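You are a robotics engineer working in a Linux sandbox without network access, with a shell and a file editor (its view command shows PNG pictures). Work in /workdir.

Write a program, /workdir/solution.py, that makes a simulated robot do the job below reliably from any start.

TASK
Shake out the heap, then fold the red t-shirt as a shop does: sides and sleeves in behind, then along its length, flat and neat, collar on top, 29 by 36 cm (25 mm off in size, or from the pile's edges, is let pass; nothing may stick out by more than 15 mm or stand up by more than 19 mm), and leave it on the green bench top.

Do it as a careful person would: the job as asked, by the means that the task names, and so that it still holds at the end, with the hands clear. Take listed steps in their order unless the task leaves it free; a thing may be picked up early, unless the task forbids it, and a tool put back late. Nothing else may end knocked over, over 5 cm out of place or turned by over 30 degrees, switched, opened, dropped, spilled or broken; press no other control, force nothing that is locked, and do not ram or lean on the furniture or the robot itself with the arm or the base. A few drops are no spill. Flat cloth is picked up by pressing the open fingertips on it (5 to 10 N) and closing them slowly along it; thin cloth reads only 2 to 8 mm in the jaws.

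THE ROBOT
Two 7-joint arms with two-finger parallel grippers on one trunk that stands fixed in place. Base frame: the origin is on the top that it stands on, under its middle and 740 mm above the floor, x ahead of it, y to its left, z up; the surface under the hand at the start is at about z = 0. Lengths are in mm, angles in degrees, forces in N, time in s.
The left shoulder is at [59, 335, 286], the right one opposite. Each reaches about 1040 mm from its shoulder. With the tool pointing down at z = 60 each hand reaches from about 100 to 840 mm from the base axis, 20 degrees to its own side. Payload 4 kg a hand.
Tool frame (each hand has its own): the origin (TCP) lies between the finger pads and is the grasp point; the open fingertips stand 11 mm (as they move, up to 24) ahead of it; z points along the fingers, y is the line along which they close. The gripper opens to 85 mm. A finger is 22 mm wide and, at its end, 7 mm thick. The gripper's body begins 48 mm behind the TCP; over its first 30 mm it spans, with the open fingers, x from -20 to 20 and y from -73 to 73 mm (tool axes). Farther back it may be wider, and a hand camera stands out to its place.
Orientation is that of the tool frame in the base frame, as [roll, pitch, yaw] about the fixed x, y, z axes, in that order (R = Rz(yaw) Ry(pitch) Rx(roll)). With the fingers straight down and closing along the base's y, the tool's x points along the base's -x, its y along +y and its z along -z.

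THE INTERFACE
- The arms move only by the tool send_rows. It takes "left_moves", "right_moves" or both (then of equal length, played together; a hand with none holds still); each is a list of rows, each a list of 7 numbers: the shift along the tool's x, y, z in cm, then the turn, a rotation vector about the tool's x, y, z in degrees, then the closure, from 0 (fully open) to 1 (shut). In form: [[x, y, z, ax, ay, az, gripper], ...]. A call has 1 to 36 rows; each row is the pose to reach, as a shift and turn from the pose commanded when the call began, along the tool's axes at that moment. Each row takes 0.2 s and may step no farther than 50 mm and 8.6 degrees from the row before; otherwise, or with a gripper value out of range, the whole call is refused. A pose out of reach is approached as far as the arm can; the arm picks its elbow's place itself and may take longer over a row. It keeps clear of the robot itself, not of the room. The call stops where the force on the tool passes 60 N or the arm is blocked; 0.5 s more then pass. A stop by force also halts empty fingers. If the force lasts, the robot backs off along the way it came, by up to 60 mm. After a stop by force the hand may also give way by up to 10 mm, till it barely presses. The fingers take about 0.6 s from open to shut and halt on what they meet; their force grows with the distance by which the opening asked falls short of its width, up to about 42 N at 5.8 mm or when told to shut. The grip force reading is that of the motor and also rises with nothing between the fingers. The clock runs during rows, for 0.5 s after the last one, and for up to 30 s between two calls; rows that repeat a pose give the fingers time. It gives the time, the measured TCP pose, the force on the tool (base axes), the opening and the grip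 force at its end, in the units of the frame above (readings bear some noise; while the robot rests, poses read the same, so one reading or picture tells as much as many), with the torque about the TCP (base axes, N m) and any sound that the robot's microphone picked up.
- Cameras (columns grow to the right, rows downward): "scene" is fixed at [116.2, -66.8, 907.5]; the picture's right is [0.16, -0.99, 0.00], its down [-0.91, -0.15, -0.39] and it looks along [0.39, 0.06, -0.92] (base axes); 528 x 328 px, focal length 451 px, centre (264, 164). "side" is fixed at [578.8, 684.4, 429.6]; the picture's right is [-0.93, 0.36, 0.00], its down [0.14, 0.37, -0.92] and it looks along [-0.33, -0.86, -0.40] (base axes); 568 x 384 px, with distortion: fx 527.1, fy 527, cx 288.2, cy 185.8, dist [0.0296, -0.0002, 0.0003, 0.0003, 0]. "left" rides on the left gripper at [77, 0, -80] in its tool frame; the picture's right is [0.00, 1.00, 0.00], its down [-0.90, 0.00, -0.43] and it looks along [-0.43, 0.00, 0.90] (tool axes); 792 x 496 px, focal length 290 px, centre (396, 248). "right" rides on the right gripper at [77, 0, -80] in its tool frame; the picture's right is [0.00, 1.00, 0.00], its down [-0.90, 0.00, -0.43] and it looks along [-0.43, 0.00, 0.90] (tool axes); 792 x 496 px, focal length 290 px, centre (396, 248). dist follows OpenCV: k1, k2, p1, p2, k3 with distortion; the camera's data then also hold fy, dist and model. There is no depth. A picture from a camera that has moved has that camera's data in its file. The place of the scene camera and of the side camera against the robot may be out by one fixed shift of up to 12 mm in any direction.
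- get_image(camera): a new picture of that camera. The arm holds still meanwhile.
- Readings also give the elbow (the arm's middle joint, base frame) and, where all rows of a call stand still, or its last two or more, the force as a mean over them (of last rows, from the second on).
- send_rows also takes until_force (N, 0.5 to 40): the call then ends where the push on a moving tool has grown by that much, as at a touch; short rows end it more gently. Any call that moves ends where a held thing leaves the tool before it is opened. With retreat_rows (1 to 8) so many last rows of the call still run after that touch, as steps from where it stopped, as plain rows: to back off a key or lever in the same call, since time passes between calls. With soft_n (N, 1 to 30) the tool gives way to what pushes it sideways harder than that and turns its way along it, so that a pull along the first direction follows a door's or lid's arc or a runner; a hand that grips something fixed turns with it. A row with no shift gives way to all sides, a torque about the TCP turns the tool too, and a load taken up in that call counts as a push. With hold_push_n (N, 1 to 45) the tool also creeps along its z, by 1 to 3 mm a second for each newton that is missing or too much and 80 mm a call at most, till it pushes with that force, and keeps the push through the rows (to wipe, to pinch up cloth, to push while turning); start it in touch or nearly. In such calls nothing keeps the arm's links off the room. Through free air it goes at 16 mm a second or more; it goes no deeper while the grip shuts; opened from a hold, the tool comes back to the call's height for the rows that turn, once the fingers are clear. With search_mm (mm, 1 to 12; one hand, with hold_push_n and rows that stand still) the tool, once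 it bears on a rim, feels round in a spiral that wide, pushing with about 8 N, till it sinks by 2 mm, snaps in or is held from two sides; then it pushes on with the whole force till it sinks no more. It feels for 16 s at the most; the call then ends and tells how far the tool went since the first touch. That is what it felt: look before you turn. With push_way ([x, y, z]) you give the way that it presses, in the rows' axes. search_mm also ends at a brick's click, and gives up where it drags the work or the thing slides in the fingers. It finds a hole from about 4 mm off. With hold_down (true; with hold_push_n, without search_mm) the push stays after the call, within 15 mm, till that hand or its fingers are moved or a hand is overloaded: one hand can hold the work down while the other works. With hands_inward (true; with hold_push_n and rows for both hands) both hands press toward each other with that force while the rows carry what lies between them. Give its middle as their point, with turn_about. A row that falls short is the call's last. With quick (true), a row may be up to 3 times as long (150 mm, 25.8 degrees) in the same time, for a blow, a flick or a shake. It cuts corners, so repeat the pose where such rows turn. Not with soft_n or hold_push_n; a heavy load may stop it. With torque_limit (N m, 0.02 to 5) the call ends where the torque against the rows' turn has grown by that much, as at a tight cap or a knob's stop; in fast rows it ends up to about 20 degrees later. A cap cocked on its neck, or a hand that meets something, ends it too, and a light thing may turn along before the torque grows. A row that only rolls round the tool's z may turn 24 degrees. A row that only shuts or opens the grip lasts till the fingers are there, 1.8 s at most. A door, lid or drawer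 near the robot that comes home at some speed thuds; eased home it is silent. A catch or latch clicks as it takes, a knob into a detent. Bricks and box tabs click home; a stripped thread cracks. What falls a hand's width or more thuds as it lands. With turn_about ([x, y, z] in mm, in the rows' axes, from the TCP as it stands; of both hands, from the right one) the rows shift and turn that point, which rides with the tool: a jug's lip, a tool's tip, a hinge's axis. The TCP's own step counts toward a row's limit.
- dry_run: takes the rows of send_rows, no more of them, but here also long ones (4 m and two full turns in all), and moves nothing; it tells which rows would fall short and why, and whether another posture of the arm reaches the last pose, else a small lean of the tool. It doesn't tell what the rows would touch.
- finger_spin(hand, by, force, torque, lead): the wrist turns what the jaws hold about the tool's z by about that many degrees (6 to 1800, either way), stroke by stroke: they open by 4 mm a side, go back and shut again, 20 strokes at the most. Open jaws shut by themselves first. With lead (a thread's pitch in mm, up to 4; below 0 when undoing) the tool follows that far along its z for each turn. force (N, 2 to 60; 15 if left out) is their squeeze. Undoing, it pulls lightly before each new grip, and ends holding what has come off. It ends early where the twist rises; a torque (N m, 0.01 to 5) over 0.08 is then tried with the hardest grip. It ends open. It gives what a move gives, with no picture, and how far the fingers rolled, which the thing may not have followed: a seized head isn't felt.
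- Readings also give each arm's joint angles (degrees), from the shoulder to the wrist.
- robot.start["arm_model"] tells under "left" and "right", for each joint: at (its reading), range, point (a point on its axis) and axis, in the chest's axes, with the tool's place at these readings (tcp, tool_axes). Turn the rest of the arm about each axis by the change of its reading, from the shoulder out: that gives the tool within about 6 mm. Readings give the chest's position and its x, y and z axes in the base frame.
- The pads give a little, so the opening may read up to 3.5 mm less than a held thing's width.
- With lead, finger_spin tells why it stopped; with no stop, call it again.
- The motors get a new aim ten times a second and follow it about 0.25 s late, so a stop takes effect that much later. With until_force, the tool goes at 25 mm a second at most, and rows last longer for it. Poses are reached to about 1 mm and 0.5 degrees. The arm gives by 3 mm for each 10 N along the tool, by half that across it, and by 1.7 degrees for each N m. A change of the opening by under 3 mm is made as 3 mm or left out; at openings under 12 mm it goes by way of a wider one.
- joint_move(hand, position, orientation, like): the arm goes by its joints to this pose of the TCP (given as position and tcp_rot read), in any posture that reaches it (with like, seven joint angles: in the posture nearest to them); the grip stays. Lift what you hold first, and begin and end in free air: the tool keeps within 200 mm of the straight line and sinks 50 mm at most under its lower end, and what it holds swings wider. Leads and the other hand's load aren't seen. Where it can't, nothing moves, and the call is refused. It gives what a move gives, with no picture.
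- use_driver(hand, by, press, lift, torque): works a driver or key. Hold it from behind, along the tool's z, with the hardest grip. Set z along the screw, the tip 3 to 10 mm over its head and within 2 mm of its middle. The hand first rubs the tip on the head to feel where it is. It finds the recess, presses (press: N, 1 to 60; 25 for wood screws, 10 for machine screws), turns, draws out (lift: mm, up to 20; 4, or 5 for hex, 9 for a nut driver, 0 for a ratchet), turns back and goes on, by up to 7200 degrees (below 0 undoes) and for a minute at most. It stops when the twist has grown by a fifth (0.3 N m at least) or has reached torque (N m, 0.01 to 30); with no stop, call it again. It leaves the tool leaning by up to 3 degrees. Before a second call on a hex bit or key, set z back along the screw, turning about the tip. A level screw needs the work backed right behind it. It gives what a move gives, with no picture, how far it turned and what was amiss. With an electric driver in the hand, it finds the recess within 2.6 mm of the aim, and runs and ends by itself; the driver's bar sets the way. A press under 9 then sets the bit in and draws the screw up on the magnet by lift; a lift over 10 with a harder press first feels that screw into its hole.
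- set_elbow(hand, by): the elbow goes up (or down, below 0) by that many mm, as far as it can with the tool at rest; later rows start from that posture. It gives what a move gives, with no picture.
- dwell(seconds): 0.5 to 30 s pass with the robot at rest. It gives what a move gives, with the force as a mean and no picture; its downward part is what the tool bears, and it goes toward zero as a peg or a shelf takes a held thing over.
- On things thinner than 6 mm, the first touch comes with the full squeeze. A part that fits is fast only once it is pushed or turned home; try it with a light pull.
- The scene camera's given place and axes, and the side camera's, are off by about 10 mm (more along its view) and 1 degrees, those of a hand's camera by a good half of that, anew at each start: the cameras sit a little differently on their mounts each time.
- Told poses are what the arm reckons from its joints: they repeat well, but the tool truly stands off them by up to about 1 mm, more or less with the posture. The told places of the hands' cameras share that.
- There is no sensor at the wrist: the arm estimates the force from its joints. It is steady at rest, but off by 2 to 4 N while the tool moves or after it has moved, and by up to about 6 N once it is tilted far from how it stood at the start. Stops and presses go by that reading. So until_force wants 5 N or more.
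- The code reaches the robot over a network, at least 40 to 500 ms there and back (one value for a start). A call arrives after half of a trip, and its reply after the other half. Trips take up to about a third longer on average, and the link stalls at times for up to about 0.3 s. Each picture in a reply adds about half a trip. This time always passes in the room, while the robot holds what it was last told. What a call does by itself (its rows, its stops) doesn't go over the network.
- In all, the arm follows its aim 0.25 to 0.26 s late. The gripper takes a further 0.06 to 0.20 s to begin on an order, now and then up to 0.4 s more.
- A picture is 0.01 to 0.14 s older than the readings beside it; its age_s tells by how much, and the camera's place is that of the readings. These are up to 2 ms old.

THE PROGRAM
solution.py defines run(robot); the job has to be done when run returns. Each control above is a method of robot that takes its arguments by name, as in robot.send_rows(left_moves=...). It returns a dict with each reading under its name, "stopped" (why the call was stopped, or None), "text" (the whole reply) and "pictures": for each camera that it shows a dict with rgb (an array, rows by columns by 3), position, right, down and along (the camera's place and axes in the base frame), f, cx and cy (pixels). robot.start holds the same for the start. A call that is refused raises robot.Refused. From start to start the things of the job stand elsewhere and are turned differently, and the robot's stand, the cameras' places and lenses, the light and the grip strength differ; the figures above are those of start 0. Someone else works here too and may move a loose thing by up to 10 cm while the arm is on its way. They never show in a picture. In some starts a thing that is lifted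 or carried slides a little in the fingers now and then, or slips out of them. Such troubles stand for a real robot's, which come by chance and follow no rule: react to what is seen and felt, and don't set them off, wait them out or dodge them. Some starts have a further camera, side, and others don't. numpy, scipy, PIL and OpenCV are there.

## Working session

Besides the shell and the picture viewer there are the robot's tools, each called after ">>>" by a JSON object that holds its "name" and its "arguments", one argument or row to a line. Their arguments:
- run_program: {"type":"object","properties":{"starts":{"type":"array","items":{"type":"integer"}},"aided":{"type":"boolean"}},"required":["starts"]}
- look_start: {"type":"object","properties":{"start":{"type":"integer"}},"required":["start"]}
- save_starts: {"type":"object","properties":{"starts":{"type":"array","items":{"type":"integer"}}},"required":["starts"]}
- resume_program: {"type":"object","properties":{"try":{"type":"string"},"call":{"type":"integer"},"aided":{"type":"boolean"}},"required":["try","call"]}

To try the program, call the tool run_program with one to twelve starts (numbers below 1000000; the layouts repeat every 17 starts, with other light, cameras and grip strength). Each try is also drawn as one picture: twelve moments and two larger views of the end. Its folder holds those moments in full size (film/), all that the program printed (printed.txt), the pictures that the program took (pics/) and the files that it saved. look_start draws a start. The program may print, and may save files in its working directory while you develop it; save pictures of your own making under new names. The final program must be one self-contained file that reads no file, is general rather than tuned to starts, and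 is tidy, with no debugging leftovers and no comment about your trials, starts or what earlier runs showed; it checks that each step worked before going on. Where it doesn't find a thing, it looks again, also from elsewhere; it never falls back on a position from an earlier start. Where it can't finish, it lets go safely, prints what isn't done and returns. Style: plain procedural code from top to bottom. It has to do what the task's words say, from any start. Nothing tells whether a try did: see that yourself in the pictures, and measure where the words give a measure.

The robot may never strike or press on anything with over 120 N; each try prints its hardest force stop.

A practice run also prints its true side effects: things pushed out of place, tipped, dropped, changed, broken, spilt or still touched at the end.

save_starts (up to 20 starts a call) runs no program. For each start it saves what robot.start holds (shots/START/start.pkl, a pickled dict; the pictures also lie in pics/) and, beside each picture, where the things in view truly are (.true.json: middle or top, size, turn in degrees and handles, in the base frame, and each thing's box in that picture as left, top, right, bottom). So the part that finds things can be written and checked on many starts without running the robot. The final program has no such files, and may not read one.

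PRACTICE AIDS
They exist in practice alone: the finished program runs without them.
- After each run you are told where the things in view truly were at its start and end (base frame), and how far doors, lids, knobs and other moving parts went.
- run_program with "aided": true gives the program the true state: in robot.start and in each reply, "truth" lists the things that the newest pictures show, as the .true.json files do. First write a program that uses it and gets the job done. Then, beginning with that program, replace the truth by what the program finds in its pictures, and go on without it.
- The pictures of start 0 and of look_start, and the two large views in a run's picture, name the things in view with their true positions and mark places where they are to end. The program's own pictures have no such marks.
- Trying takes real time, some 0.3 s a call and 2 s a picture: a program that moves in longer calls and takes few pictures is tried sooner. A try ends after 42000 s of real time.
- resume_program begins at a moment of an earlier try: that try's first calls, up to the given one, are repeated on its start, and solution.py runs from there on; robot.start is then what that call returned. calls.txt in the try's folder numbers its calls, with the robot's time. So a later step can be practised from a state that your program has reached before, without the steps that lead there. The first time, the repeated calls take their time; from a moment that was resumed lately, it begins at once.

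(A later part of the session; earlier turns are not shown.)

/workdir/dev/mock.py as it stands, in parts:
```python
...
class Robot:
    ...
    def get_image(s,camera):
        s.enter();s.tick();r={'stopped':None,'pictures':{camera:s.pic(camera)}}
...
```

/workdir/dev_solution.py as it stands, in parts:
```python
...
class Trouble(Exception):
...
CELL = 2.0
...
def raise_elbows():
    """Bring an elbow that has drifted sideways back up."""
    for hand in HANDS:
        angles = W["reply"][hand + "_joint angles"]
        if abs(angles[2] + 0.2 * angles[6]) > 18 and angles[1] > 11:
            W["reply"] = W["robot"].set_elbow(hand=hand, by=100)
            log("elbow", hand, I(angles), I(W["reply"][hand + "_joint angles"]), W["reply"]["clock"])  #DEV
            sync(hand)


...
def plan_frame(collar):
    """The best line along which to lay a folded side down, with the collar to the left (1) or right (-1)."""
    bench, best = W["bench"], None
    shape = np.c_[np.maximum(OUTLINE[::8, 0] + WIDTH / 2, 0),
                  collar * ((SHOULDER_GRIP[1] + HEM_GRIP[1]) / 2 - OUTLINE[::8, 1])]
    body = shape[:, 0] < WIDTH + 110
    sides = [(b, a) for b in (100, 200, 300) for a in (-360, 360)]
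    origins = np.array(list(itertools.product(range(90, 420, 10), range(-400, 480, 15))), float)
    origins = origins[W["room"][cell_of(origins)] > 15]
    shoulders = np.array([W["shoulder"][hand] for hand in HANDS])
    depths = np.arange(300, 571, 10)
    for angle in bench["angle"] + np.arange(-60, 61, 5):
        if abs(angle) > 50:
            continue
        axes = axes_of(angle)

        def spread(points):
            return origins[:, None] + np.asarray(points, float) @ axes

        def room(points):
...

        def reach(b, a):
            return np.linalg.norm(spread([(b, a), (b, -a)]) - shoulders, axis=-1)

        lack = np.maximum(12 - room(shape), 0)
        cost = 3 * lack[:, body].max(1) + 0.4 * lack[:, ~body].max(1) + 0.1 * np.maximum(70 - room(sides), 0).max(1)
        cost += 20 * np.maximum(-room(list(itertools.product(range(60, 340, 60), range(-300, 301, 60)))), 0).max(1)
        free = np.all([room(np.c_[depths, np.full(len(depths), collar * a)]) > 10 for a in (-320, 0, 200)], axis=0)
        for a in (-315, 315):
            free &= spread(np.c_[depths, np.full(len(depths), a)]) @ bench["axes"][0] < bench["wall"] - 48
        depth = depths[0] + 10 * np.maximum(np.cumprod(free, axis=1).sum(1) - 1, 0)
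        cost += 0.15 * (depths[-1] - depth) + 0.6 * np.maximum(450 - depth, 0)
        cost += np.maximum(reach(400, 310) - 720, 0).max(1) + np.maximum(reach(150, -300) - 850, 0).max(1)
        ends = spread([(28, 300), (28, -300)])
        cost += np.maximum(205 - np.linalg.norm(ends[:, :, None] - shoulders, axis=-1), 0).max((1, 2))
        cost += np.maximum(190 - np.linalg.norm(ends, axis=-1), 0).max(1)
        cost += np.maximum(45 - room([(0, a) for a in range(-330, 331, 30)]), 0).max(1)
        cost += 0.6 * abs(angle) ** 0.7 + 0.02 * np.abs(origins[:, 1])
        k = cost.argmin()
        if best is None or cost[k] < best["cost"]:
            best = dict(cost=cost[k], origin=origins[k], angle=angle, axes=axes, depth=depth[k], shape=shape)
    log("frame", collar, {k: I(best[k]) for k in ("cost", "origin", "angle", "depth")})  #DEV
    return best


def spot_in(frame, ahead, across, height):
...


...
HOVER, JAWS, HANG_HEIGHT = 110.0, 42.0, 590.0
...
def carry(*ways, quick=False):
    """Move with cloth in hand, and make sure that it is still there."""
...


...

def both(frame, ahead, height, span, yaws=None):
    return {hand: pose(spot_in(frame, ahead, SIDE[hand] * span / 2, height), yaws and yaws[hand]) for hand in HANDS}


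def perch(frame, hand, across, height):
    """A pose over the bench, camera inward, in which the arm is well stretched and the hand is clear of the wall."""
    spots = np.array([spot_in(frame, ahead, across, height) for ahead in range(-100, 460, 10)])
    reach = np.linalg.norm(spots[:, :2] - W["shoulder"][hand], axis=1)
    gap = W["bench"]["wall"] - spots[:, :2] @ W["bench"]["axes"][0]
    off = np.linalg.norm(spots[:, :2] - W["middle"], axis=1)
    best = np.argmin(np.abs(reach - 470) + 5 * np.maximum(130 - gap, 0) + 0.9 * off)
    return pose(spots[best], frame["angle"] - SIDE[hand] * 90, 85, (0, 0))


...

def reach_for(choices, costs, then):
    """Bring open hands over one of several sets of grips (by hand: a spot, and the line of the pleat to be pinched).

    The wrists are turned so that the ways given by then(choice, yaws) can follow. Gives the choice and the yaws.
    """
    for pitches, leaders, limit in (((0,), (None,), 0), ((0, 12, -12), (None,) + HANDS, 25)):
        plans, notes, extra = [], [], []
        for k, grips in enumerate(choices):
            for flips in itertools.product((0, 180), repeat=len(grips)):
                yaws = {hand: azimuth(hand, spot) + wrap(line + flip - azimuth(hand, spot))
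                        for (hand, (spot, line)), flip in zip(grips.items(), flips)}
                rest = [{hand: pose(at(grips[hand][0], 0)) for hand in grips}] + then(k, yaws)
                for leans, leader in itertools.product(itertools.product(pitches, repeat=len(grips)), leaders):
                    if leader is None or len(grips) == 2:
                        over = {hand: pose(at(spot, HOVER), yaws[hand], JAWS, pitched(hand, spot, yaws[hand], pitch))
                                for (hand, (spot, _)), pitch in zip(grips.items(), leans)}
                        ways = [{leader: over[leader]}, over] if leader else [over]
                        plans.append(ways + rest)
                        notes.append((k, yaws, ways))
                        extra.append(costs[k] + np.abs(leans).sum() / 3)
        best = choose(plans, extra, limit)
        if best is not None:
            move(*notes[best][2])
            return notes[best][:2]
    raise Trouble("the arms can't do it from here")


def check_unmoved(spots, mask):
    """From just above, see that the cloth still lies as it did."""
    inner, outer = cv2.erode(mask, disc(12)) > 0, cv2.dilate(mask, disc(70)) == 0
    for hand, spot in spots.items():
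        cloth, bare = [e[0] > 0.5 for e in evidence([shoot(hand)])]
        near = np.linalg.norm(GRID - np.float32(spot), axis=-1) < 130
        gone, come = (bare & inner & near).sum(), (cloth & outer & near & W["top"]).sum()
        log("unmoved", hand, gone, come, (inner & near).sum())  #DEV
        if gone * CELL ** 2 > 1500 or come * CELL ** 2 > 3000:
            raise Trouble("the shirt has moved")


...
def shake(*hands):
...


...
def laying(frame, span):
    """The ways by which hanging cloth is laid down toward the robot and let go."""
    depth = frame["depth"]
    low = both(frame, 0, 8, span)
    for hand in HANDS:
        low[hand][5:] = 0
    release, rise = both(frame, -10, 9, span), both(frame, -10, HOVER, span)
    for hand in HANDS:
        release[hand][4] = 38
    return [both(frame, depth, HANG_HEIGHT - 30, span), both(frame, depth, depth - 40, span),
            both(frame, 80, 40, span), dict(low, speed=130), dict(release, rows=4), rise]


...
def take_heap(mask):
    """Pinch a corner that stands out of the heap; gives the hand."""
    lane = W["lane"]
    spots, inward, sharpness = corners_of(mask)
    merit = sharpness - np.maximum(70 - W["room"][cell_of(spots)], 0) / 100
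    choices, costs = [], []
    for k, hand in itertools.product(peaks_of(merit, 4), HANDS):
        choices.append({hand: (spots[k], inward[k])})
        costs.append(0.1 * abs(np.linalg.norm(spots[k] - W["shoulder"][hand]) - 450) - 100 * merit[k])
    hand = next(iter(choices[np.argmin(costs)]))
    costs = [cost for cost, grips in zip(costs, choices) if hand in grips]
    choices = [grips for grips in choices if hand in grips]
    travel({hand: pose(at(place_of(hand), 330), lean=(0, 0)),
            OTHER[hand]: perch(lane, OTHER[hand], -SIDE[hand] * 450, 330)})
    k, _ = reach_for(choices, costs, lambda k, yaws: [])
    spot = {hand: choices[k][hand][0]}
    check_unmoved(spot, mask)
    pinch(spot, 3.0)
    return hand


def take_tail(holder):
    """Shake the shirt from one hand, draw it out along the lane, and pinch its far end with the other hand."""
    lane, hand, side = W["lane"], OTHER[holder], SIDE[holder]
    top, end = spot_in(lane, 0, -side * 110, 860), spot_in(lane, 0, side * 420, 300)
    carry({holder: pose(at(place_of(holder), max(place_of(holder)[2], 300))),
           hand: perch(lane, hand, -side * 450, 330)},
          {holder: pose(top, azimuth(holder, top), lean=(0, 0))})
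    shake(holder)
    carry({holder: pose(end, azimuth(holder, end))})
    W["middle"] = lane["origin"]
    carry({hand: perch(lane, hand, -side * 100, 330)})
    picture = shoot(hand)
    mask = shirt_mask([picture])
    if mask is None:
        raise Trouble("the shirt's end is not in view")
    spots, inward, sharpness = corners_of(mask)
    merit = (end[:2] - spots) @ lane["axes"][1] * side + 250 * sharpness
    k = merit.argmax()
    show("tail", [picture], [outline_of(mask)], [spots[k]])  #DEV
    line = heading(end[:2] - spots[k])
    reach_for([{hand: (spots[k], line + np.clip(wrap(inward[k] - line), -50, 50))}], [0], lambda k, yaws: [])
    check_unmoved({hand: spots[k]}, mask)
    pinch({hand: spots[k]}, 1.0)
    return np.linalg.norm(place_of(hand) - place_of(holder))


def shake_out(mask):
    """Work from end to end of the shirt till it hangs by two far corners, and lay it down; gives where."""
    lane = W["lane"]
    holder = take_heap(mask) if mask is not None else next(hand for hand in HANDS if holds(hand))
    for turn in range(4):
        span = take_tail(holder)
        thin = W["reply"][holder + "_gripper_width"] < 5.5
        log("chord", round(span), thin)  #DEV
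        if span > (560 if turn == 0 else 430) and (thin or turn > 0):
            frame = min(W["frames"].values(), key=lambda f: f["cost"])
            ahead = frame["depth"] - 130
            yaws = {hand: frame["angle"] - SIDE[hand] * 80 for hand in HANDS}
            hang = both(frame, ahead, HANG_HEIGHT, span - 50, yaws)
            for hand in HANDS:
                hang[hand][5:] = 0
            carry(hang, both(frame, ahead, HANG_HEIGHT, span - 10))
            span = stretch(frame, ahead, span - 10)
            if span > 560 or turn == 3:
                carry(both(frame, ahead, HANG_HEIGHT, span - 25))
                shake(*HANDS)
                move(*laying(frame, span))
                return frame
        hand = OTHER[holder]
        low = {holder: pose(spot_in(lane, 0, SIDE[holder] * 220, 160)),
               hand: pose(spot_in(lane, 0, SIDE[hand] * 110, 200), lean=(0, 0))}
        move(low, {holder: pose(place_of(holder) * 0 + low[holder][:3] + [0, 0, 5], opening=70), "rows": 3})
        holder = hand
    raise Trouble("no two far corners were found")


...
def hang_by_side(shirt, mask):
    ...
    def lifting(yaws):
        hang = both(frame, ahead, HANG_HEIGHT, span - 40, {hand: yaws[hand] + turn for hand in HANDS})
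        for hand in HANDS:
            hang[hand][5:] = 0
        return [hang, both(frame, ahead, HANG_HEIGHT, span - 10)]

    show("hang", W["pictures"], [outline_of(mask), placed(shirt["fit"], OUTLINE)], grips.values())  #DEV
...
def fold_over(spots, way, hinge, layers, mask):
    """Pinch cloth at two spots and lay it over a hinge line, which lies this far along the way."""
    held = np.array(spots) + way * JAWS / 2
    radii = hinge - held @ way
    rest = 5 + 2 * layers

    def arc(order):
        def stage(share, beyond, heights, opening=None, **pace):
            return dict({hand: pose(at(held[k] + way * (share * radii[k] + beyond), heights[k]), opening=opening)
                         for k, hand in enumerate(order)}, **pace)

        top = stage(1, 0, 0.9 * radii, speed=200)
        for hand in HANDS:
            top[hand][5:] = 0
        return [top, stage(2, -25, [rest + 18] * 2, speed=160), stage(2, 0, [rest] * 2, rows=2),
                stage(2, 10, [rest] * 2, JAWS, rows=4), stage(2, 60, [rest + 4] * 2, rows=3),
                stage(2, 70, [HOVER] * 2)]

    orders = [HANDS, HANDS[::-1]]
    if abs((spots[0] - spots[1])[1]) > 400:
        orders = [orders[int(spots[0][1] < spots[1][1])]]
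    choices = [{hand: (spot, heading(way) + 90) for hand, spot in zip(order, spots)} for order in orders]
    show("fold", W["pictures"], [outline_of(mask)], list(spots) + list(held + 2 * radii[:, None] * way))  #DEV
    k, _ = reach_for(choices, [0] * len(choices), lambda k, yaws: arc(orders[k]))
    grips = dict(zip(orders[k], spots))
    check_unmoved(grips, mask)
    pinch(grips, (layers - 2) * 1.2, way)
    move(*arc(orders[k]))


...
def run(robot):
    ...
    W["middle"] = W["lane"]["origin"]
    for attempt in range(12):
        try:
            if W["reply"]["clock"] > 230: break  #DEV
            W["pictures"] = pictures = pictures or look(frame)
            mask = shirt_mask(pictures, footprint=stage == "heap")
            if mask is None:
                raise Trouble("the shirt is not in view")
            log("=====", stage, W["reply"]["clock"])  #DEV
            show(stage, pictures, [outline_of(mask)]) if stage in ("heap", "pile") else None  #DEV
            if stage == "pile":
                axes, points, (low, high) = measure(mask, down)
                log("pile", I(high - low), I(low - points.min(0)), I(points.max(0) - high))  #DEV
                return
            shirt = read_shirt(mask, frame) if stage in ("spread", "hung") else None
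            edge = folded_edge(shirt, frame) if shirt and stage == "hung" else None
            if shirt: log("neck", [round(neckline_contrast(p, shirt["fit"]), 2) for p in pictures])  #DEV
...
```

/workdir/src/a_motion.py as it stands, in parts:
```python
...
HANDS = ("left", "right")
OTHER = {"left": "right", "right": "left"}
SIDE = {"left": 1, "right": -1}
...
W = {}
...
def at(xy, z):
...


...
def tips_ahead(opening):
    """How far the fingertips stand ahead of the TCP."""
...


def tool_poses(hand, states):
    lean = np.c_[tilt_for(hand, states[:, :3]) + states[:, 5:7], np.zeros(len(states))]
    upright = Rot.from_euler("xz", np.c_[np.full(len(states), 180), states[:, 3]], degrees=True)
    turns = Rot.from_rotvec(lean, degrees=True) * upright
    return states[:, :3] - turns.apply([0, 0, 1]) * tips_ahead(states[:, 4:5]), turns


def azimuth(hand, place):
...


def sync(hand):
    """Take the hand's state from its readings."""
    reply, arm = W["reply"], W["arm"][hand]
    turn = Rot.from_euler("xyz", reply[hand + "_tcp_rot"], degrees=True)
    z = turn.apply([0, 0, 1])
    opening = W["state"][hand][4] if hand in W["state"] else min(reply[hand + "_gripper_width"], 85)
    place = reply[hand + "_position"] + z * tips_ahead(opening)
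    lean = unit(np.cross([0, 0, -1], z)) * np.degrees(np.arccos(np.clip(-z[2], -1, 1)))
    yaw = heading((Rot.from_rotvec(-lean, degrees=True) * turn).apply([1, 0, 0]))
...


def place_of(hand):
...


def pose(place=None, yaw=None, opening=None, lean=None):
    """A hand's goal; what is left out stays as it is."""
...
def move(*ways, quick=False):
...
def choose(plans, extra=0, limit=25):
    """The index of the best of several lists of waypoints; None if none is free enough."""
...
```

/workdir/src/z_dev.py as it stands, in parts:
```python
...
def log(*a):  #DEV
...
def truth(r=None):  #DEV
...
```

```bash
cd /workdir && cat runs/007_start0/printed.txt | tail -5; python3 - <<'E'
def sub(p,*pairs):
    p='/workdir/src/'+p;s=open(p).read()
    for a,b in pairs:
        assert a in s,a
        s=s.replace(a,b)
    open(p,'w').write(s)
sub('a_motion.py',
('''def tool_poses(hand, states):''','''def tips_offset(turns, opening):
    """From the TCP to the middle between the fingertips, taken at the height of their lowest corner."""
    axes = turns.as_matrix()
    sag = 8 * np.abs(axes[..., 2, 0:1]) + opening / 2 * np.abs(axes[..., 2, 1:2])
    return axes[..., 2] * tips_ahead(opening) - sag * [0, 0, 1]


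def tool_poses(hand, states):'''),
("states[:, :3] - turns.apply([0, 0, 1]) * tips_ahead(states[:, 4:5]), turns","states[:, :3] - tips_offset(turns, states[:, 4:5]), turns"),
('''reply[hand + "_position"] + z * tips_ahead(opening)''','''reply[hand + "_position"] + tips_offset(turn, opening)'''))
sub('b_vision.py',("abs(angles[2] + 0.2 * angles[6]) > 18","abs(angles[2]) > 20"))
sub('c_shirt.py',
('''        def reach(b, a):
            return np.linalg.norm(spread([(b, a), (b, -a)]) - shoulders, axis=-1)
''','''        def beyond(limit, b, a, side):
            return np.maximum(np.linalg.norm(spread([(b, a)])[:, 0] - shoulders[(1 - side) // 2], axis=-1) - limit, 0)
'''),
('''        cost += np.maximum(reach(400, 310) - 720, 0).max(1) + np.maximum(reach(150, -300) - 850, 0).max(1)
        ends = spread([(28, 300), (28, -300)])
        cost += np.maximum(205 - np.linalg.norm(ends[:, :, None] - shoulders, axis=-1), 0).max((1, 2))
        cost += np.maximum(190 - np.linalg.norm(ends, axis=-1), 0).max(1)
        cost += np.maximum(45 - room([(0, a) for a in range(-330, 331, 30)]), 0).max(1)
''','''        cost += beyond(720, 400, 310, 1) + beyond(720, 400, -310, -1) + 2 * beyond(700, 30, collar * 300, -collar)
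        cost += beyond(940, 260, -collar * 370, collar) + 0.04 * beyond(800, 260, -collar * 370, collar)
        ends = spread([(30, 300), (30, -300)])
        cost += 2 * np.maximum(193 - np.linalg.norm(ends[:, :, None] - shoulders, axis=-1), 0).max((1, 2))
        cost += np.maximum(190 - np.linalg.norm(ends, axis=-1), 0).max(1)
        cost += np.maximum(25 - room([(0, a) for a in range(-330, 331, 30)]), 0).max(1)
'''),
("range(90, 420, 10), range(-400, 480, 15)","range(90, 420, 8), range(-400, 480, 12)"),
("depths = np.arange(300, 571, 10)","depths = np.arange(300, 591, 10)"),
("np.maximum(450 - depth, 0)","np.maximum(470 - depth, 0)"))
sub('d_hands.py',
('''def both(frame, ahead, height, span, yaws=None):
    return {hand: pose(spot_in(frame, ahead, SIDE[hand] * span / 2, height), yaws and yaws[hand]) for hand in HANDS}
''','''def both(frame, ahead, height, span, yaws=None, **rest):
    return {hand: pose(spot_in(frame, ahead, SIDE[hand] * span / 2, height), yaws and yaws[hand], **rest)
            for hand in HANDS}
'''),
('''def perch(frame, hand, across, height):
    """A pose over the bench, camera inward, in which the arm is well stretched and the hand is clear of the wall."""''',
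'''def perch(frame, hand, across, height, view=1):
    """A pose clear of the wall with the arm well stretched, looking to its own side (1) or to the other (-1)."""'''),
('''frame["angle"] - SIDE[hand] * 90, 85''','''frame["angle"] - SIDE[hand] * view * 90, 85'''),
("def reach_for(choices, costs, then):","def reach_for(choices, costs, then=lambda choice, yaws: [], height=HOVER):"),
("(None,), 0)","(None,), 6)"),
("pose(at(spot, HOVER), yaws[hand]","pose(at(spot, height), yaws[hand]"),
("gone * CELL ** 2 > 1500 or come * CELL ** 2 > 3000","gone > 0.25 * (inner & near).sum() or come * CELL ** 2 > 3000"),
('''    low = both(frame, 0, 8, span)
    for hand in HANDS:
        low[hand][5:] = 0
    release, rise = both(frame, -10, 9, span), both(frame, -10, HOVER, span)
    for hand in HANDS:
        release[hand][4] = 38
    return [both(frame, depth, HANG_HEIGHT - 30, span), both(frame, depth, depth - 40, span),
            both(frame, 80, 40, span), dict(low, speed=130), dict(release, rows=4), rise]
''','''    return [both(frame, depth, HANG_HEIGHT - 30, span), both(frame, depth, depth - 60, span),
            both(frame, 100, 40, span), dict(both(frame, 20, 7, span), speed=130),
            dict(both(frame, 10, 8, span, opening=38), rows=4), both(frame, 10, HOVER, span)]
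'''))
sub('e_steps.py',
('''OTHER[hand]: perch(lane, OTHER[hand], -SIDE[hand] * 450, 330)})
    k, _ = reach_for(choices, costs, lambda k, yaws: [])''','''OTHER[hand]: perch(lane, OTHER[hand], -SIDE[hand] * 450, 330, -1)})
    k, _ = reach_for(choices, costs, height=190)'''),
("hand: perch(lane, hand, -side * 450, 330)}","hand: perch(lane, hand, -side * 450, 330, -1)}"),
('''    carry({holder: pose(end, azimuth(holder, end))})
    W["middle"] = lane["origin"]
    carry({hand: perch(lane, hand, -side * 100, 330)})''','''    carry({holder: pose(end, azimuth(holder, end)), hand: perch(lane, hand, -side * 200, 380, -1)})'''),
('''    top, end =''','''    W["middle"] = lane["origin"]
    top, end ='''),
("[0], lambda k, yaws: [])","[0])"),
('''            yaws = {hand: frame["angle"] - SIDE[hand] * 80 for hand in HANDS}
            hang = both(frame, ahead, HANG_HEIGHT, span - 50, yaws)
            for hand in HANDS:
                hang[hand][5:] = 0
            carry(hang, both(frame, ahead, HANG_HEIGHT, span - 10))
''','''            plans = [[both(frame, ahead, HANG_HEIGHT, span - 50, dict(zip(HANDS, yaws)), lean=(0, 0)),
                      both(frame, ahead, HANG_HEIGHT, span - 10)]
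                     for yaws in itertools.product(frame["angle"] + np.array([90, -90]), repeat=2)]
            carry(*plans[choose([ways + laying(frame, 700) for ways in plans]) or 0])
'''),
('''        low = {holder: pose(spot_in(lane, 0, SIDE[holder] * 220, 160)),
               hand: pose(spot_in(lane, 0, SIDE[hand] * 110, 200), lean=(0, 0))}
        move(low, {holder: pose(place_of(holder) * 0 + low[holder][:3] + [0, 0, 5], opening=70), "rows": 3})
''','''        move({holder: pose(spot_in(lane, 0, SIDE[holder] * 240, 200)),
              hand: pose(spot_in(lane, 0, SIDE[hand] * 110, 220), lean=(0, 0))},
             {holder: pose(spot_in(lane, 0, SIDE[holder] * 240, 210), opening=70), "rows": 3})
'''),
('''        hang = both(frame, ahead, HANG_HEIGHT, span - 40, {hand: yaws[hand] + turn for hand in HANDS})
        for hand in HANDS:
            hang[hand][5:] = 0
        return [hang, both(frame, ahead, HANG_HEIGHT, span - 10)]
''','''        return [both(frame, ahead, HANG_HEIGHT, span - 40, {hand: yaws[hand] + turn for hand in HANDS}, lean=(0, 0)),
                both(frame, ahead, HANG_HEIGHT, span - 10)]
'''),
('''        def stage(share, beyond, heights, opening=None, **pace):
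            return dict({hand: pose(at(held[k] + way * (share * radii[k] + beyond), heights[k]), opening=opening)
                         for k, hand in enumerate(order)}, **pace)

        top = stage(1, 0, 0.9 * radii, speed=200)
        for hand in HANDS:
            top[hand][5:] = 0
        return [top, stage''','''        def stage(share, beyond, heights, opening=0, **pace):
            return dict({hand: pose(at(held[k] + way * (share * radii[k] + beyond), heights[k]), None, opening, (0, 0))
                         for k, hand in enumerate(order)}, **pace)

        return [stage(1, 0, 0.9 * radii, speed=200), stage'''),
("[rest + 4] * 2, rows=3)","[rest + 4] * 2, JAWS, rows=3)"),("[HOVER] * 2)]","[HOVER] * 2, JAWS)]"),
('''    move(*arc(orders[k]))
''','''    if DEV_SPLIT: return split(arc(orders[k]), (1, 3, 4))  #DEV
    move(*arc(orders[k]))
'''),
('''    shake(*HANDS)
    span = span + 8''','''    shake(*HANDS)
    snap("side", "scene")  #DEV
    span = span + 8'''),
('''            log("=====", stage''','''            snap("side", "scene") if stage != "heap" else None  #DEV
            log("=====", stage'''))
E
cat >> src/z_dev.py <<'E'
DEV_SPLIT = True  #DEV
def snap(*cams):  #DEV
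    if hasattr(W["robot"], "savefilm"): return  #DEV
    for c in cams:  #DEV
        if c in W["robot"].start["pictures"]:  #DEV
            t = truth(W["robot"].get_image(camera=c))  #DEV
            if t and c == "scene": log("    TS", t)  #DEV
def split(ways, cuts):  #DEV
    for a, b in zip((0,) + cuts, cuts + (len(ways),)):  #DEV
        move(*ways[a:b])  #DEV
        if b < len(ways): snap("side", "left", "right")  #DEV
E
cat > dev/m2.sh <<'E'
#!/bin/bash
# m2.sh "layout seed" ... : run mocks two at a time, print short logs
cd /workdir; ./build.sh
printf '%s\n' "$@" | xargs -P2 -I{} sh -c 'set -- {}; OMP_NUM_THREADS=1 OPENBLAS_NUM_THREADS=1 python3 dev/mock.py dev_solution.py $1 $2 > loc/o_$1_$2.txt 2>&1'
for a in "$@"; do set -- $a; echo "######## $a"; grep -E '^(frame|=====|TROUBLE|chord|fit|edge|side|strip|pile|neck|risk|choose.*risk [1-9])' loc/$1_$2/log.txt | cut -c1-${W:-170}; grep -v holds loc/o_$1_$2.txt; done
E
chmod +x dev/m2.sh; dev/m2.sh "0 1" "6 3" "9 4" "12 5"
```

```text
######## 0 1
frame 1 {'cost': 21, 'origin': [178, -160], 'angle': 0, 'depth': 510}
frame -1 {'cost': 24, 'origin': [218, 80], 'angle': 0, 'depth': 470}
===== heap 17.8
chord 386 True
chord 480 True
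choose 1 of 4 risk 7 rows 45 left room 10 row 20 at [688, 190, 450, 90, 0, 0, 0]; right room 11 row 20 at [688, -510, 450, -90, 0, 0, 0]
risk 7 left room 12 row 5 at [688, 148, 450, 90, 0, 0, 0]; right room 10 row 5 at [688, -468, 450, -90, 0, 0, 0]
===== spread 93.9
fit [151, 450, 155] matched 930 of 1375 edge 1464
neck [np.float32(0.15), 0]
side 1 0.82 0.0 turn -168
side -1 0.96 0.0 turn 30
choose 2 of 4 risk 10 rows 59 left room 12 row 34 at [688, 123, 450, -90, 42, 0, 0]; right joint 4 1 row 12 at [268, -462, 0, 60, 42, -2, -4]; right room 8 row 34 at [688
choose 60 of 108 risk 9 rows 59 left room 12 row 34 at [688, 123, 450, -90, 42, 0, 0]; right joint 4 3 row 13 at [287, -460, 39, 62, 42, 8, -9]; right room 8 row 34 at [6
risk 1 right joint 4 3 row 1 at [268, -462, 20, 60, 42, 8, -10]
risk 6 left room 12 row 5 at [688, 145, 450, -90, 0, 0, 0]; right room 10 row 5 at [688, -465, 450, 90, 0, 0, 0]
===== hung 122.3
fit [185, 297, 221] matched 1305 of 1475 edge 1578
edge [4, -82] bow 19 share 0.88
neck [np.float32(2.87), 0]
side 1 0.24 0.76 turn 173
side -1 1.0 0.73 turn -5
choose 2 of 4 risk 8 rows 55 left room 11 row 30 at [688, 155, 450, -90, 42, 0, 0]; right room 9 row 30 at [688, -474, 450, 90, 42, 0, 0]
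choose 54 of 108 risk 8 rows 55 left room 11 row 30 at [688, 155, 450, -90, 42, 0, 0]; right room 9 row 30 at [688, -474, 450, 90, 42, 0, 0]
risk 7 left room 11 row 5 at [688, 159, 450, -90, 0, 0, 0]; right room 10 row 5 at [688, -478, 450, 90, 0, 0, 0]
===== hung 147.2
fit [175, 326, 212] matched 1425 of 1425 edge 1512
edge [5, 15] bow 4 share 1.0
neck [np.float32(0.18), 0]
===== strip 165.2
strip [700, 287] [14, 5] [7, 5]
choose 5 of 8 risk 58 rows 52 arms -42 row/balls [36, 10, 10] at [397, -340, 106, -185, 0, 0, 0] [171, -318, 105, -5, 0, 0, 0]
choose 135 of 216 risk 58 rows 52 arms -42 row/balls [36, 10, 10] at [397, -340, 106, -185, 0, 0, 0] [171, -318, 105, -5, 0, 0, 0]
TROUBLE the arms can't do it from here
===== strip 170.2
strip [700, 287] [14, 5] [7, 6]
choose 5 of 8 risk 58 rows 52 arms -42 row/balls [36, 10, 10] at [397, -339, 106, -185, 0, 0, 0] [170, -317, 104, -5, 0, 0, 0]
choose 135 of 216 risk 58 rows 52 arms -42 row/balls [36, 10, 10] at [397, -339, 106, -185, 0, 0, 0] [170, -317, 104, -5, 0, 0, 0]
TROUBLE the arms can't do it from here
===== strip 175.1
strip [700, 287] [13, 5] [7, 5]
choose 5 of 8 risk 57 rows 52 arms -41 row/balls [36, 10, 10] at [397, -341, 106, -185, 0, 0, 0] [170, -319, 105, -5, 0, 0, 0]
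choose 135 of 216 risk 57 rows 52 arms -41 row/balls [36, 10, 10] at [397, -341, 106, -185, 0, 0, 0] [170, -319, 105, -5, 0, 0, 0]
TROUBLE the arms can't do it from here
===== strip 179.9
strip [700, 288] [15, 5] [7, 5]
choose 5 of 8 risk 57 rows 52 arms -41 row/balls [36, 10, 10] at [397, -340, 106, -185, 0, 0, 0] [170, -319, 105, -5, 0, 0, 0]
choose 135 of 216 risk 57 rows 52 arms -41 row/balls [36, 10, 10] at [397, -340, 106, -185, 0, 0, 0] [170, -319, 105, -5, 0, 0, 0]
TROUBLE the arms can't do it from here
===== strip 184.8
strip [700, 287] [15, 5] [7, 5]
choose 5 of 8 risk 57 rows 52 arms -41 row/balls [36, 10, 10] at [397, -340, 106, -185, 0, 0, 0] [171, -318, 105, -5, 0, 0, 0]
choose 135 of 216 risk 57 rows 52 arms -41 row/balls [36, 10, 10] at [397, -340, 106, -185, 0, 0, 0] [171, -318, 105, -5, 0, 0, 0]
TROUBLE the arms can't do it from here
===== strip 189.5
strip [700, 288] [13, 5] [7, 5]
choose 5 of 8 risk 58 rows 52 arms -42 row/balls [36, 10, 10] at [397, -341, 106, -185, 0, 0, 0] [170, -319, 105, -5, 0, 0, 0]
choose 135 of 216 risk 58 rows 52 arms -42 row/balls [36, 10, 10] at [397, -341, 106, -185, 0, 0, 0] [170, -319, 105, -5, 0, 0, 0]
TROUBLE the arms can't do it from here
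===== strip 194.4
strip [699, 288] [14, 5] [7, 5]
choose 5 of 8 risk 58 rows 52 arms -42 row/balls [36, 10, 10] at [397, -340, 106, -185, 0, 0, 0] [170, -318, 105, -5, 0, 0, 0]
choose 135 of 216 risk 58 rows 52 arms -42 row/balls [36, 10, 10] at [397, -340, 106, -185, 0, 0, 0] [170, -318, 105, -5, 0, 0, 0]
TROUBLE the arms can't do it from here
===== strip 199.1
strip [699, 287] [15, 5] [7, 5]
choose 5 of 8 risk 58 rows 52 arms -42 row/balls [36, 10, 10] at [397, -339, 106, -185, 0, 0, 0] [171, -317, 104, -5, 0, 0, 0]
choose 135 of 216 risk 58 rows 52 arms -42 row/balls [36, 10, 10] at [397, -339, 106, -185, 0, 0, 0] [171, -317, 104, -5, 0, 0, 0]
TROUBLE the arms can't do it from here
clock 203 awake 111 compute 23.7 real 126
######## 6 3
frame 1 {'cost': 29, 'origin': [138, -172], 'angle': 5, 'depth': 470}
frame -1 {'cost': 83, 'origin': [218, -4], 'angle': 0, 'depth': 420}
===== heap 20.3
chord 385 True
chord 522 True
choose 1 of 4 risk 21 rows 45 right room -7 row 21 at [637, -480, 410, -85, 0, 0, 0]
risk 21 right room -7 row 6 at [635, -459, 410, -85, 0, 0, 0]
choose 0 of 3 risk 4 rows 25 left joint 1 0 row 24 at [439, 60, 450, -85, 85, 0, 0]
risk 4 left joint 1 0 row 24 at [439, 60, 450, -85, 85, 0, 0]
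===== spread 98.6
fit [10, 198, -521] matched 755 of 1160 edge 1278
neck [0, np.float32(0.26)]
side 1 0.87 1.0 turn -11
side -1 0.0 0.0 turn -179
choose 2 of 4 risk 80 rows 74 left short 13 row 33 at [316, 225, 197, 97, 42, 1, -4] q [117, -3, 90, 127, 9, 51, -129]; left joint 4 0 row 29 at [238, 199, 39, 100, 42, 1
choose 54 of 108 risk 80 rows 74 left short 13 row 33 at [316, 225, 197, 97, 42, 1, -4] q [117, -3, 90, 127, 9, 51, -129]; left joint 4 0 row 29 at [238, 199, 39, 100, 42
TROUBLE the arms can't do it from here
risk 4 left joint 1 0 row 0 at [439, 60, 451, -85, 79, 0, 0]
choose 0 of 3 risk 4 rows 1 left joint 1 0 row 0 at [439, 60, 450, -85, 85, 0, 0]
risk 4 left joint 1 0 row 0 at [439, 60, 450, -85, 85, 0, 0]
===== spread 103.4
fit [10, 199, -520] matched 750 of 1160 edge 1284
neck [0, np.float32(0.26)]
side 1 0.89 1.0 turn -11
side -1 0.0 0.0 turn 180
choose 2 of 4 risk 71 rows 74 left joint 4 0 row 26 at [219, 192, 73, 101, 42, 1, -6]; left room -19 row 52 at [638, 310, 360, 90, 42, 0, 0]; right room -19 row 52 at [63
choose 54 of 108 risk 71 rows 74 left joint 4 0 row 26 at [219, 192, 73, 101, 42, 1, -6]; left room -19 row 52 at [638, 310, 360, 90, 42, 0, 0]; right room -19 row 52 at 
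TROUBLE the arms can't do it from here
risk 4 left joint 1 0 row 2 at [439, 60, 453, -85, 66, 0, 0]
choose 0 of 3 risk 4 rows 1 left joint 1 0 row 0 at [439, 60, 450, -85, 85, 0, 0]
risk 4 left joint 1 0 row 0 at [439, 60, 450, -85, 85, 0, 0]
===== spread 108.1
fit [10, 198, -521] matched 755 of 1160 edge 1278
neck [0, np.float32(0.27)]
side 1 0.87 0.98 turn -11
side -1 0.0 0.0 turn -180
choose 2 of 4 risk 71 rows 74 left joint 4 0 row 26 at [219, 192, 73, 101, 42, 1, -6]; left room -19 row 52 at [638, 310, 360, 90, 42, 0, 0]; right room -19 row 52 at [63
choose 54 of 108 risk 71 rows 74 left joint 4 0 row 26 at [219, 192, 73, 101, 42, 1, -6]; left room -19 row 52 at [638, 310, 360, 90, 42, 0, 0]; right room -19 row 52 at 
TROUBLE the arms can't do it from here
risk 4 left joint 1 0 row 2 at [439, 60, 453, -85, 66, 0, 0]
choose 0 of 3 risk 4 rows 1 left joint 1 0 row 0 at [439, 60, 450, -85, 85, 0, 0]
risk 4 left joint 1 0 row 0 at [439, 60, 450, -85, 85, 0, 0]
===== spread 112.9
fit [10, 198, -521] matched 755 of 1160 edge 1278
neck [0, np.float32(0.22)]
side 1 0.89 0.98 turn -11
side -1 0.0 0.0 turn -179
choose 2 of 4 risk 71 rows 74 left joint 4 0 row 26 at [219, 192, 73, 101, 42, 1, -6]; left room -19 row 52 at [638, 310, 360, 90, 42, 0, 0]; right room -19 row 52 at [63
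choose 54 of 108 risk 71 rows 74 left joint 4 0 row 26 at [219, 192, 73, 101, 42, 1, -6]; left room -19 row 52 at [638, 310, 360, 90, 42, 0, 0]; right room -19 row 52 at 
TROUBLE the arms can't do it from here
risk 4 left joint 1 0 row 2 at [439, 60, 453, -85, 66, 0, 0]
choose 0 of 3 risk 4 rows 1 left joint 1 0 row 0 at [439, 60, 450, -85, 85, 0, 0]
risk 4 left joint 1 0 row 0 at [439, 60, 450, -85, 85, 0, 0]
===== spread 117.6
fit [10, 198, -521] matched 750 of 1160 edge 1278
neck [0, np.float32(0.24)]
side 1 0.87 1.0 turn -11
side -1 0.0 0.0 turn -180
choose 2 of 4 risk 71 rows 74 left joint 4 0 row 26 at [219, 192, 73, 101, 42, 1, -6]; left room -19 row 52 at [638, 310, 360, 90, 42, 0, 0]; right room -19 row 52 at [63
choose 54 of 108 risk 71 rows 74 left joint 4 0 row 26 at [219, 192, 73, 101, 42, 1, -6]; left room -19 row 52 at [638, 310, 360, 90, 42, 0, 0]; right room -19 row 52 at 
TROUBLE the arms can't do it from here
risk 4 left joint 1 0 row 2 at [439, 60, 453, -85, 66, 0, 0]
choose 0 of 3 risk 4 rows 1 left joint 1 0 row 0 at [439, 60, 450, -85, 85, 0, 0]
risk 4 left joint 1 0 row 0 at [439, 60, 450, -85, 85, 0, 0]
===== spread 122.4
fit [10, 198, -521] matched 760 of 1160 edge 1272
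neck [0, np.float32(0.29)]
side 1 0.87 0.94 turn -10
side -1 0.0 0.0 turn -180
choose 2 of 4 risk 71 rows 74 left joint 4 0 row 26 at [219, 192, 73, 100, 42, 1, -7]; left room -19 row 52 at [638, 310, 360, 90, 42, 0, 0]; right room -19 row 52 at [63
choose 54 of 108 risk 71 rows 74 left joint 4 0 row 26 at [219, 192, 73, 100, 42, 1, -7]; left room -19 row 52 at [638, 310, 360, 90, 42, 0, 0]; right room -19 row 52 at 
TROUBLE the arms can't do it from here
risk 4 left joint 1 0 row 3 at [439, 60, 454, -85, 60, 0, 0]
choose 0 of 3 risk 4 rows 1 left joint 1 0 row 0 at [439, 60, 450, -85, 85, 0, 0]
risk 4 left joint 1 0 row 0 at [439, 60, 450, -85, 85, 0, 0]
===== spread 127.1
fit [10, 198, -521] matched 750 of 1160 edge 1284
neck [0, np.float32(0.22)]
side 1 0.87 0.98 turn -11
side -1 0.0 0.0 turn -180
choose 2 of 4 risk 71 rows 74 left joint 4 0 row 26 at [219, 192, 73, 101, 42, 1, -6]; left room -19 row 52 at [638, 310, 360, 90, 42, 0, 0]; right room -19 row 52 at [63
choose 54 of 108 risk 71 rows 74 left joint 4 0 row 26 at [219, 192, 73, 101, 42, 1, -6]; left room -19 row 52 at [638, 310, 360, 90, 42, 0, 0]; right room -19 row 52 at 
TROUBLE the arms can't do it from here
risk 4 left joint 1 0 row 2 at [439, 60, 453, -85, 66, 0, 0]
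choose 0 of 3 risk 4 rows 1 left joint 1 0 row 0 at [439, 60, 450, -85, 85, 0, 0]
risk 4 left joint 1 0 row 0 at [439, 60, 450, -85, 85, 0, 0]
===== spread 131.9
fit [10, 199, -521] matched 760 of 1160 edge 1284
neck [0, np.float32(0.27)]
side 1 0.87 1.0 turn -10
side -1 0.0 0.0 turn -180
choose 2 of 4 risk 71 rows 74 left joint 4 0 row 26 at [219, 192, 73, 100, 42, 1, -7]; left room -19 row 52 at [638, 310, 360, 90, 42, 0, 0]; right room -19 row 52 at [63
choose 54 of 108 risk 71 rows 74 left joint 4 0 row 26 at [219, 192, 73, 100, 42, 1, -7]; left room -19 row 52 at [638, 310, 360, 90, 42, 0, 0]; right room -19 row 52 at 
TROUBLE the arms can't do it from here
risk 4 left joint 1 0 row 2 at [439, 60, 453, -85, 66, 0, 0]
choose 0 of 3 risk 4 rows 1 left joint 1 0 row 0 at [439, 60, 450, -85, 85, 0, 0]
risk 4 left joint 1 0 row 0 at [439, 60, 450, -85, 85, 0, 0]
===== spread 136.7
fit [11, 199, -520] matched 745 of 1160 edge 1278
neck [0, np.float32(0.26)]
side 1 0.89 0.98 turn -11
side -1 0.0 0.0 turn 180
choose 2 of 4 risk 71 rows 74 left joint 4 0 row 26 at [219, 192, 73, 101, 42, 1, -6]; left room -19 row 52 at [638, 310, 360, 90, 42, 0, 0]; right room -19 row 52 at [63
choose 54 of 108 risk 71 rows 74 left joint 4 0 row 26 at [219, 192, 73, 101, 42, 1, -6]; left room -19 row 52 at [638, 310, 360, 90, 42, 0, 0]; right room -19 row 52 at 
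TROUBLE the arms can't do it from here
risk 4 left joint 1 0 row 1 at [439, 60, 452, -85, 72, 0, 0]
choose 0 of 3 risk 4 rows 1 left joint 1 0 row 0 at [439, 60, 450, -85, 85, 0, 0]
risk 4 left joint 1 0 row 0 at [439, 60, 450, -85, 85, 0, 0]
===== spread 141.4
fit [10, 198, -521] matched 745 of 1160 edge 1272
neck [0, np.float32(0.26)]
side 1 0.87 1.0 turn -10
side -1 0.0 0.0 turn -180
choose 2 of 4 risk 71 rows 74 left joint 4 0 row 26 at [219, 192, 73, 100, 42, 1, -7]; left room -19 row 52 at [638, 310, 360, 90, 42, 0, 0]; right room -19 row 52 at [63
choose 54 of 108 risk 71 rows 74 left joint 4 0 row 26 at [219, 192, 73, 100, 42, 1, -7]; left room -19 row 52 at [638, 310, 360, 90, 42, 0, 0]; right room -19 row 52 at 
TROUBLE the arms can't do it from here
risk 4 left joint 1 0 row 2 at [439, 60, 453, -85, 66, 0, 0]
choose 0 of 3 risk 4 rows 1 left joint 1 0 row 0 at [439, 60, 450, -85, 85, 0, 0]
risk 4 left joint 1 0 row 0 at [439, 60, 450, -85, 85, 0, 0]
===== spread 146.2
fit [10, 199, -520] matched 745 of 1160 edge 1278
neck [0, np.float32(0.29)]
side 1 0.87 1.0 turn -11
side -1 0.0 0.0 turn -180
choose 2 of 4 risk 71 rows 74 left joint 4 0 row 26 at [219, 192, 73, 101, 42, 1, -6]; left room -19 row 52 at [638, 310, 360, 90, 42, 0, 0]; right room -19 row 52 at [63
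choose 54 of 108 risk 71 rows 74 left joint 4 0 row 26 at [219, 192, 73, 101, 42, 1, -6]; left room -19 row 52 at [638, 310, 360, 90, 42, 0, 0]; right room -19 row 52 at 
TROUBLE the arms can't do it from here
risk 4 left joint 1 0 row 2 at [439, 60, 453, -85, 66, 0, 0]
85.9 right HIT room -2
clock 150 awake 63 compute 23.3 real 90
######## 9 4
frame 1 {'cost': 21, 'origin': [178, -160], 'angle': 0, 'depth': 510}
frame -1 {'cost': 25, 'origin': [218, -4], 'angle': 0, 'depth': 470}
===== heap 19.9
chord 314 True
chord 550 True
choose 1 of 4 risk 7 rows 48 left room 10 row 23 at [688, 190, 450, 90, 0, 0, 0]; right room 11 row 23 at [688, -510, 450, -90, 0, 0, 0]
risk 6 left room 10 row 5 at [688, 197, 450, 90, 0, 0, 0]; right room 12 row 5 at [688, -518, 450, -90, 0, 0, 0]
===== spread 100.3
fit [41, 510, -443] matched 1335 of 1335 edge 1422
neck [0, np.float32(0.17)]
side 1 1.0 0.64 turn -41
side -1 1.0 0.0 turn 161
choose 1 of 4 risk 30 rows 60 left room -1 row 36 at [688, 310, 410, -90, 42, 0, 0]; right room -1 row 36 at [688, -319, 410, 90, 42, 0, 0]
choose 27 of 108 risk 30 rows 60 left room -1 row 36 at [688, 310, 410, -90, 42, 0, 0]; right room -1 row 36 at [688, -319, 410, 90, 42, 0, 0]
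TROUBLE the arms can't do it from here
===== spread 105.1
fit [41, 510, -443] matched 1340 of 1340 edge 1428
neck [0, np.float32(0.14)]
side 1 1.0 0.64 turn -41
side -1 1.0 0.0 turn 161
choose 1 of 4 risk 30 rows 60 left room -1 row 36 at [688, 310, 410, -90, 42, 0, 0]; right room -1 row 36 at [688, -319, 410, 90, 42, 0, 0]
choose 27 of 108 risk 30 rows 60 left room -1 row 36 at [688, 310, 410, -90, 42, 0, 0]; right room -1 row 36 at [688, -319, 410, 90, 42, 0, 0]
TROUBLE the arms can't do it from here
===== spread 109.9
fit [41, 510, -443] matched 1330 of 1335 edge 1416
neck [0, np.float32(0.14)]
side 1 1.0 0.64 turn -41
side -1 1.0 0.0 turn 161
choose 1 of 4 risk 30 rows 60 left room -1 row 36 at [688, 310, 410, -90, 42, 0, 0]; right room -1 row 36 at [688, -319, 410, 90, 42, 0, 0]
choose 27 of 108 risk 30 rows 60 left room -1 row 36 at [688, 310, 410, -90, 42, 0, 0]; right room -1 row 36 at [688, -319, 410, 90, 42, 0, 0]
TROUBLE the arms can't do it from here
===== spread 114.6
fit [41, 510, -443] matched 1330 of 1335 edge 1422
neck [0, np.float32(0.15)]
side 1 1.0 0.64 turn -41
side -1 1.0 0.0 turn 161
choose 1 of 4 risk 30 rows 60 left room -1 row 36 at [688, 310, 410, -90, 42, 0, 0]; right room -1 row 36 at [688, -319, 410, 90, 42, 0, 0]
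choose 27 of 108 risk 30 rows 60 left room -1 row 36 at [688, 310, 410, -90, 42, 0, 0]; right room -1 row 36 at [688, -319, 410, 90, 42, 0, 0]
TROUBLE the arms can't do it from here
===== spread 119.4
fit [41, 510, -443] matched 1335 of 1340 edge 1428
neck [0, np.float32(0.22)]
side 1 1.0 0.64 turn -41
side -1 1.0 0.0 turn 161
choose 1 of 4 risk 30 rows 60 left room -1 row 36 at [688, 310, 410, -90, 42, 0, 0]; right room -1 row 36 at [688, -319, 410, 90, 42, 0, 0]
choose 27 of 108 risk 30 rows 60 left room -1 row 36 at [688, 310, 410, -90, 42, 0, 0]; right room -1 row 36 at [688, -319, 410, 90, 42, 0, 0]
TROUBLE the arms can't do it from here
===== spread 124.1
fit [41, 510, -443] matched 1330 of 1335 edge 1422
neck [0, np.float32(0.15)]
side 1 1.0 0.64 turn -41
side -1 1.0 0.0 turn 161
choose 1 of 4 risk 30 rows 60 left room -1 row 36 at [688, 310, 410, -90, 42, 0, 0]; right room -1 row 36 at [688, -319, 410, 90, 42, 0, 0]
choose 27 of 108 risk 30 rows 60 left room -1 row 36 at [688, 310, 410, -90, 42, 0, 0]; right room -1 row 36 at [688, -319, 410, 90, 42, 0, 0]
TROUBLE the arms can't do it from here
===== spread 128.9
fit [41, 510, -443] matched 1330 of 1335 edge 1416
neck [0, np.float32(0.15)]
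side 1 1.0 0.64 turn -41
side -1 1.0 0.0 turn 161
choose 1 of 4 risk 30 rows 60 left room -1 row 36 at [688, 310, 410, -90, 42, 0, 0]; right room -1 row 36 at [688, -319, 410, 90, 42, 0, 0]
choose 27 of 108 risk 30 rows 60 left room -1 row 36 at [688, 310, 410, -90, 42, 0, 0]; right room -1 row 36 at [688, -319, 410, 90, 42, 0, 0]
TROUBLE the arms can't do it from here
===== spread 133.6
fit [41, 510, -443] matched 1335 of 1335 edge 1422
neck [0, np.float32(0.16)]
side 1 1.0 0.64 turn -41
side -1 1.0 0.0 turn 161
choose 1 of 4 risk 30 rows 60 left room -1 row 36 at [688, 310, 410, -90, 42, 0, 0]; right room -1 row 36 at [688, -319, 410, 90, 42, 0, 0]
choose 27 of 108 risk 30 rows 60 left room -1 row 36 at [688, 310, 410, -90, 42, 0, 0]; right room -1 row 36 at [688, -319, 410, 90, 42, 0, 0]
TROUBLE the arms can't do it from here
===== spread 138.4
fit [41, 510, -443] matched 1335 of 1335 edge 1428
neck [0, np.float32(0.15)]
side 1 1.0 0.64 turn -41
side -1 1.0 0.0 turn 161
choose 1 of 4 risk 30 rows 60 left room -1 row 36 at [688, 310, 410, -90, 42, 0, 0]; right room -1 row 36 at [688, -319, 410, 90, 42, 0, 0]
choose 27 of 108 risk 30 rows 60 left room -1 row 36 at [688, 310, 410, -90, 42, 0, 0]; right room -1 row 36 at [688, -319, 410, 90, 42, 0, 0]
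TROUBLE the arms can't do it from here
===== spread 143.1
fit [41, 510, -443] matched 1335 of 1335 edge 1422
neck [0, np.float32(0.17)]
side 1 1.0 0.64 turn -41
side -1 1.0 0.0 turn 161
choose 1 of 4 risk 30 rows 60 left room -1 row 36 at [688, 310, 410, -90, 42, 0, 0]; right room -1 row 36 at [688, -319, 410, 90, 42, 0, 0]
choose 27 of 108 risk 30 rows 60 left room -1 row 36 at [688, 310, 410, -90, 42, 0, 0]; right room -1 row 36 at [688, -319, 410, 90, 42, 0, 0]
TROUBLE the arms can't do it from here
===== spread 147.9
fit [41, 510, -443] matched 1335 of 1335 edge 1422
neck [0, np.float32(0.19)]
side 1 1.0 0.64 turn -41
side -1 1.0 0.0 turn 164
choose 1 of 4 risk 30 rows 60 left room -1 row 36 at [688, 310, 410, -90, 42, 0, 0]; right room -1 row 36 at [688, -319, 410, 90, 42, 0, 0]
choose 27 of 108 risk 30 rows 60 left room -1 row 36 at [688, 310, 410, -90, 42, 0, 0]; right room -1 row 36 at [688, -319, 410, 90, 42, 0, 0]
TROUBLE the arms can't do it from here
clock 152 awake 72 compute 23.2 real 105
######## 12 5
risk 1 right joint 7 3 row 6 at [523, -248, 250, 180, 85, 0, 0]
frame 1 {'cost': 187, 'origin': [130, 92], 'angle': -30, 'depth': 460}
frame -1 {'cost': 27, 'origin': [138, 176], 'angle': -5, 'depth': 520}
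===== heap 20.3
choose 0 of 3 risk 128 rows 13 right room -114 row 12 at [510, -450, 330, -90, 85, 0, 0]
risk 128 right room -114 row 12 at [510, -450, 330, -90, 85, 0, 0]
TROUBLE the way is not free
===== heap 30.2
choose 0 of 3 risk 128 rows 21 right room -114 row 20 at [510, -450, 330, -90, 85, 0, 0]
risk 128 right room -114 row 20 at [510, -450, 330, -90, 85, 0, 0]
TROUBLE the way is not free
===== heap 33.5
choose 0 of 3 risk 128 rows 21 right room -114 row 20 at [510, -450, 330, -90, 85, 0, 0]
risk 128 right room -114 row 20 at [510, -450, 330, -90, 85, 0, 0]
TROUBLE the way is not free
===== heap 36.8
choose 0 of 3 risk 128 rows 21 right room -114 row 20 at [510, -450, 330, -90, 85, 0, 0]
risk 128 right room -114 row 20 at [510, -450, 330, -90, 85, 0, 0]
TROUBLE the way is not free
===== heap 40.1
choose 0 of 3 risk 128 rows 21 right room -114 row 20 at [510, -450, 330, -90, 85, 0, 0]
risk 128 right room -114 row 20 at [510, -450, 330, -90, 85, 0, 0]
TROUBLE the way is not free
===== heap 43.4
choose 0 of 3 risk 128 rows 21 right room -114 row 20 at [510, -450, 330, -90, 85, 0, 0]
risk 128 right room -114 row 20 at [510, -450, 330, -90, 85, 0, 0]
TROUBLE the way is not free
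===== heap 46.7
choose 0 of 3 risk 128 rows 21 right room -114 row 20 at [510, -450, 330, -90, 85, 0, 0]
risk 128 right room -114 row 20 at [510, -450, 330, -90, 85, 0, 0]
TROUBLE the way is not free
===== heap 50.0
choose 0 of 3 risk 128 rows 21 right room -114 row 20 at [510, -450, 330, -90, 85, 0, 0]
risk 128 right room -114 row 20 at [510, -450, 330, -90, 85, 0, 0]
TROUBLE the way is not free
===== heap 53.3
choose 0 of 3 risk 128 rows 21 right room -114 row 20 at [510, -450, 330, -90, 85, 0, 0]
risk 128 right room -114 row 20 at [510, -450, 330, -90, 85, 0, 0]
TROUBLE the way is not free
===== heap 56.6
choose 0 of 3 risk 128 rows 21 right room -114 row 20 at [510, -450, 330, -90, 85, 0, 0]
risk 128 right room -114 row 20 at [510, -450, 330, -90, 85, 0, 0]
TROUBLE the way is not free
===== heap 59.9
choose 0 of 3 risk 128 rows 21 right room -114 row 20 at [510, -450, 330, -90, 85, 0, 0]
risk 128 right room -114 row 20 at [510, -450, 330, -90, 85, 0, 0]
TROUBLE the way is not free
===== heap 63.2
choose 0 of 3 risk 128 rows 21 right room -114 row 20 at [510, -450, 330, -90, 85, 0, 0]
risk 128 right room -114 row 20 at [510, -450, 330, -90, 85, 0, 0]
TROUBLE the way is not free

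clock 66 awake 0 compute 6.2 real 9
```

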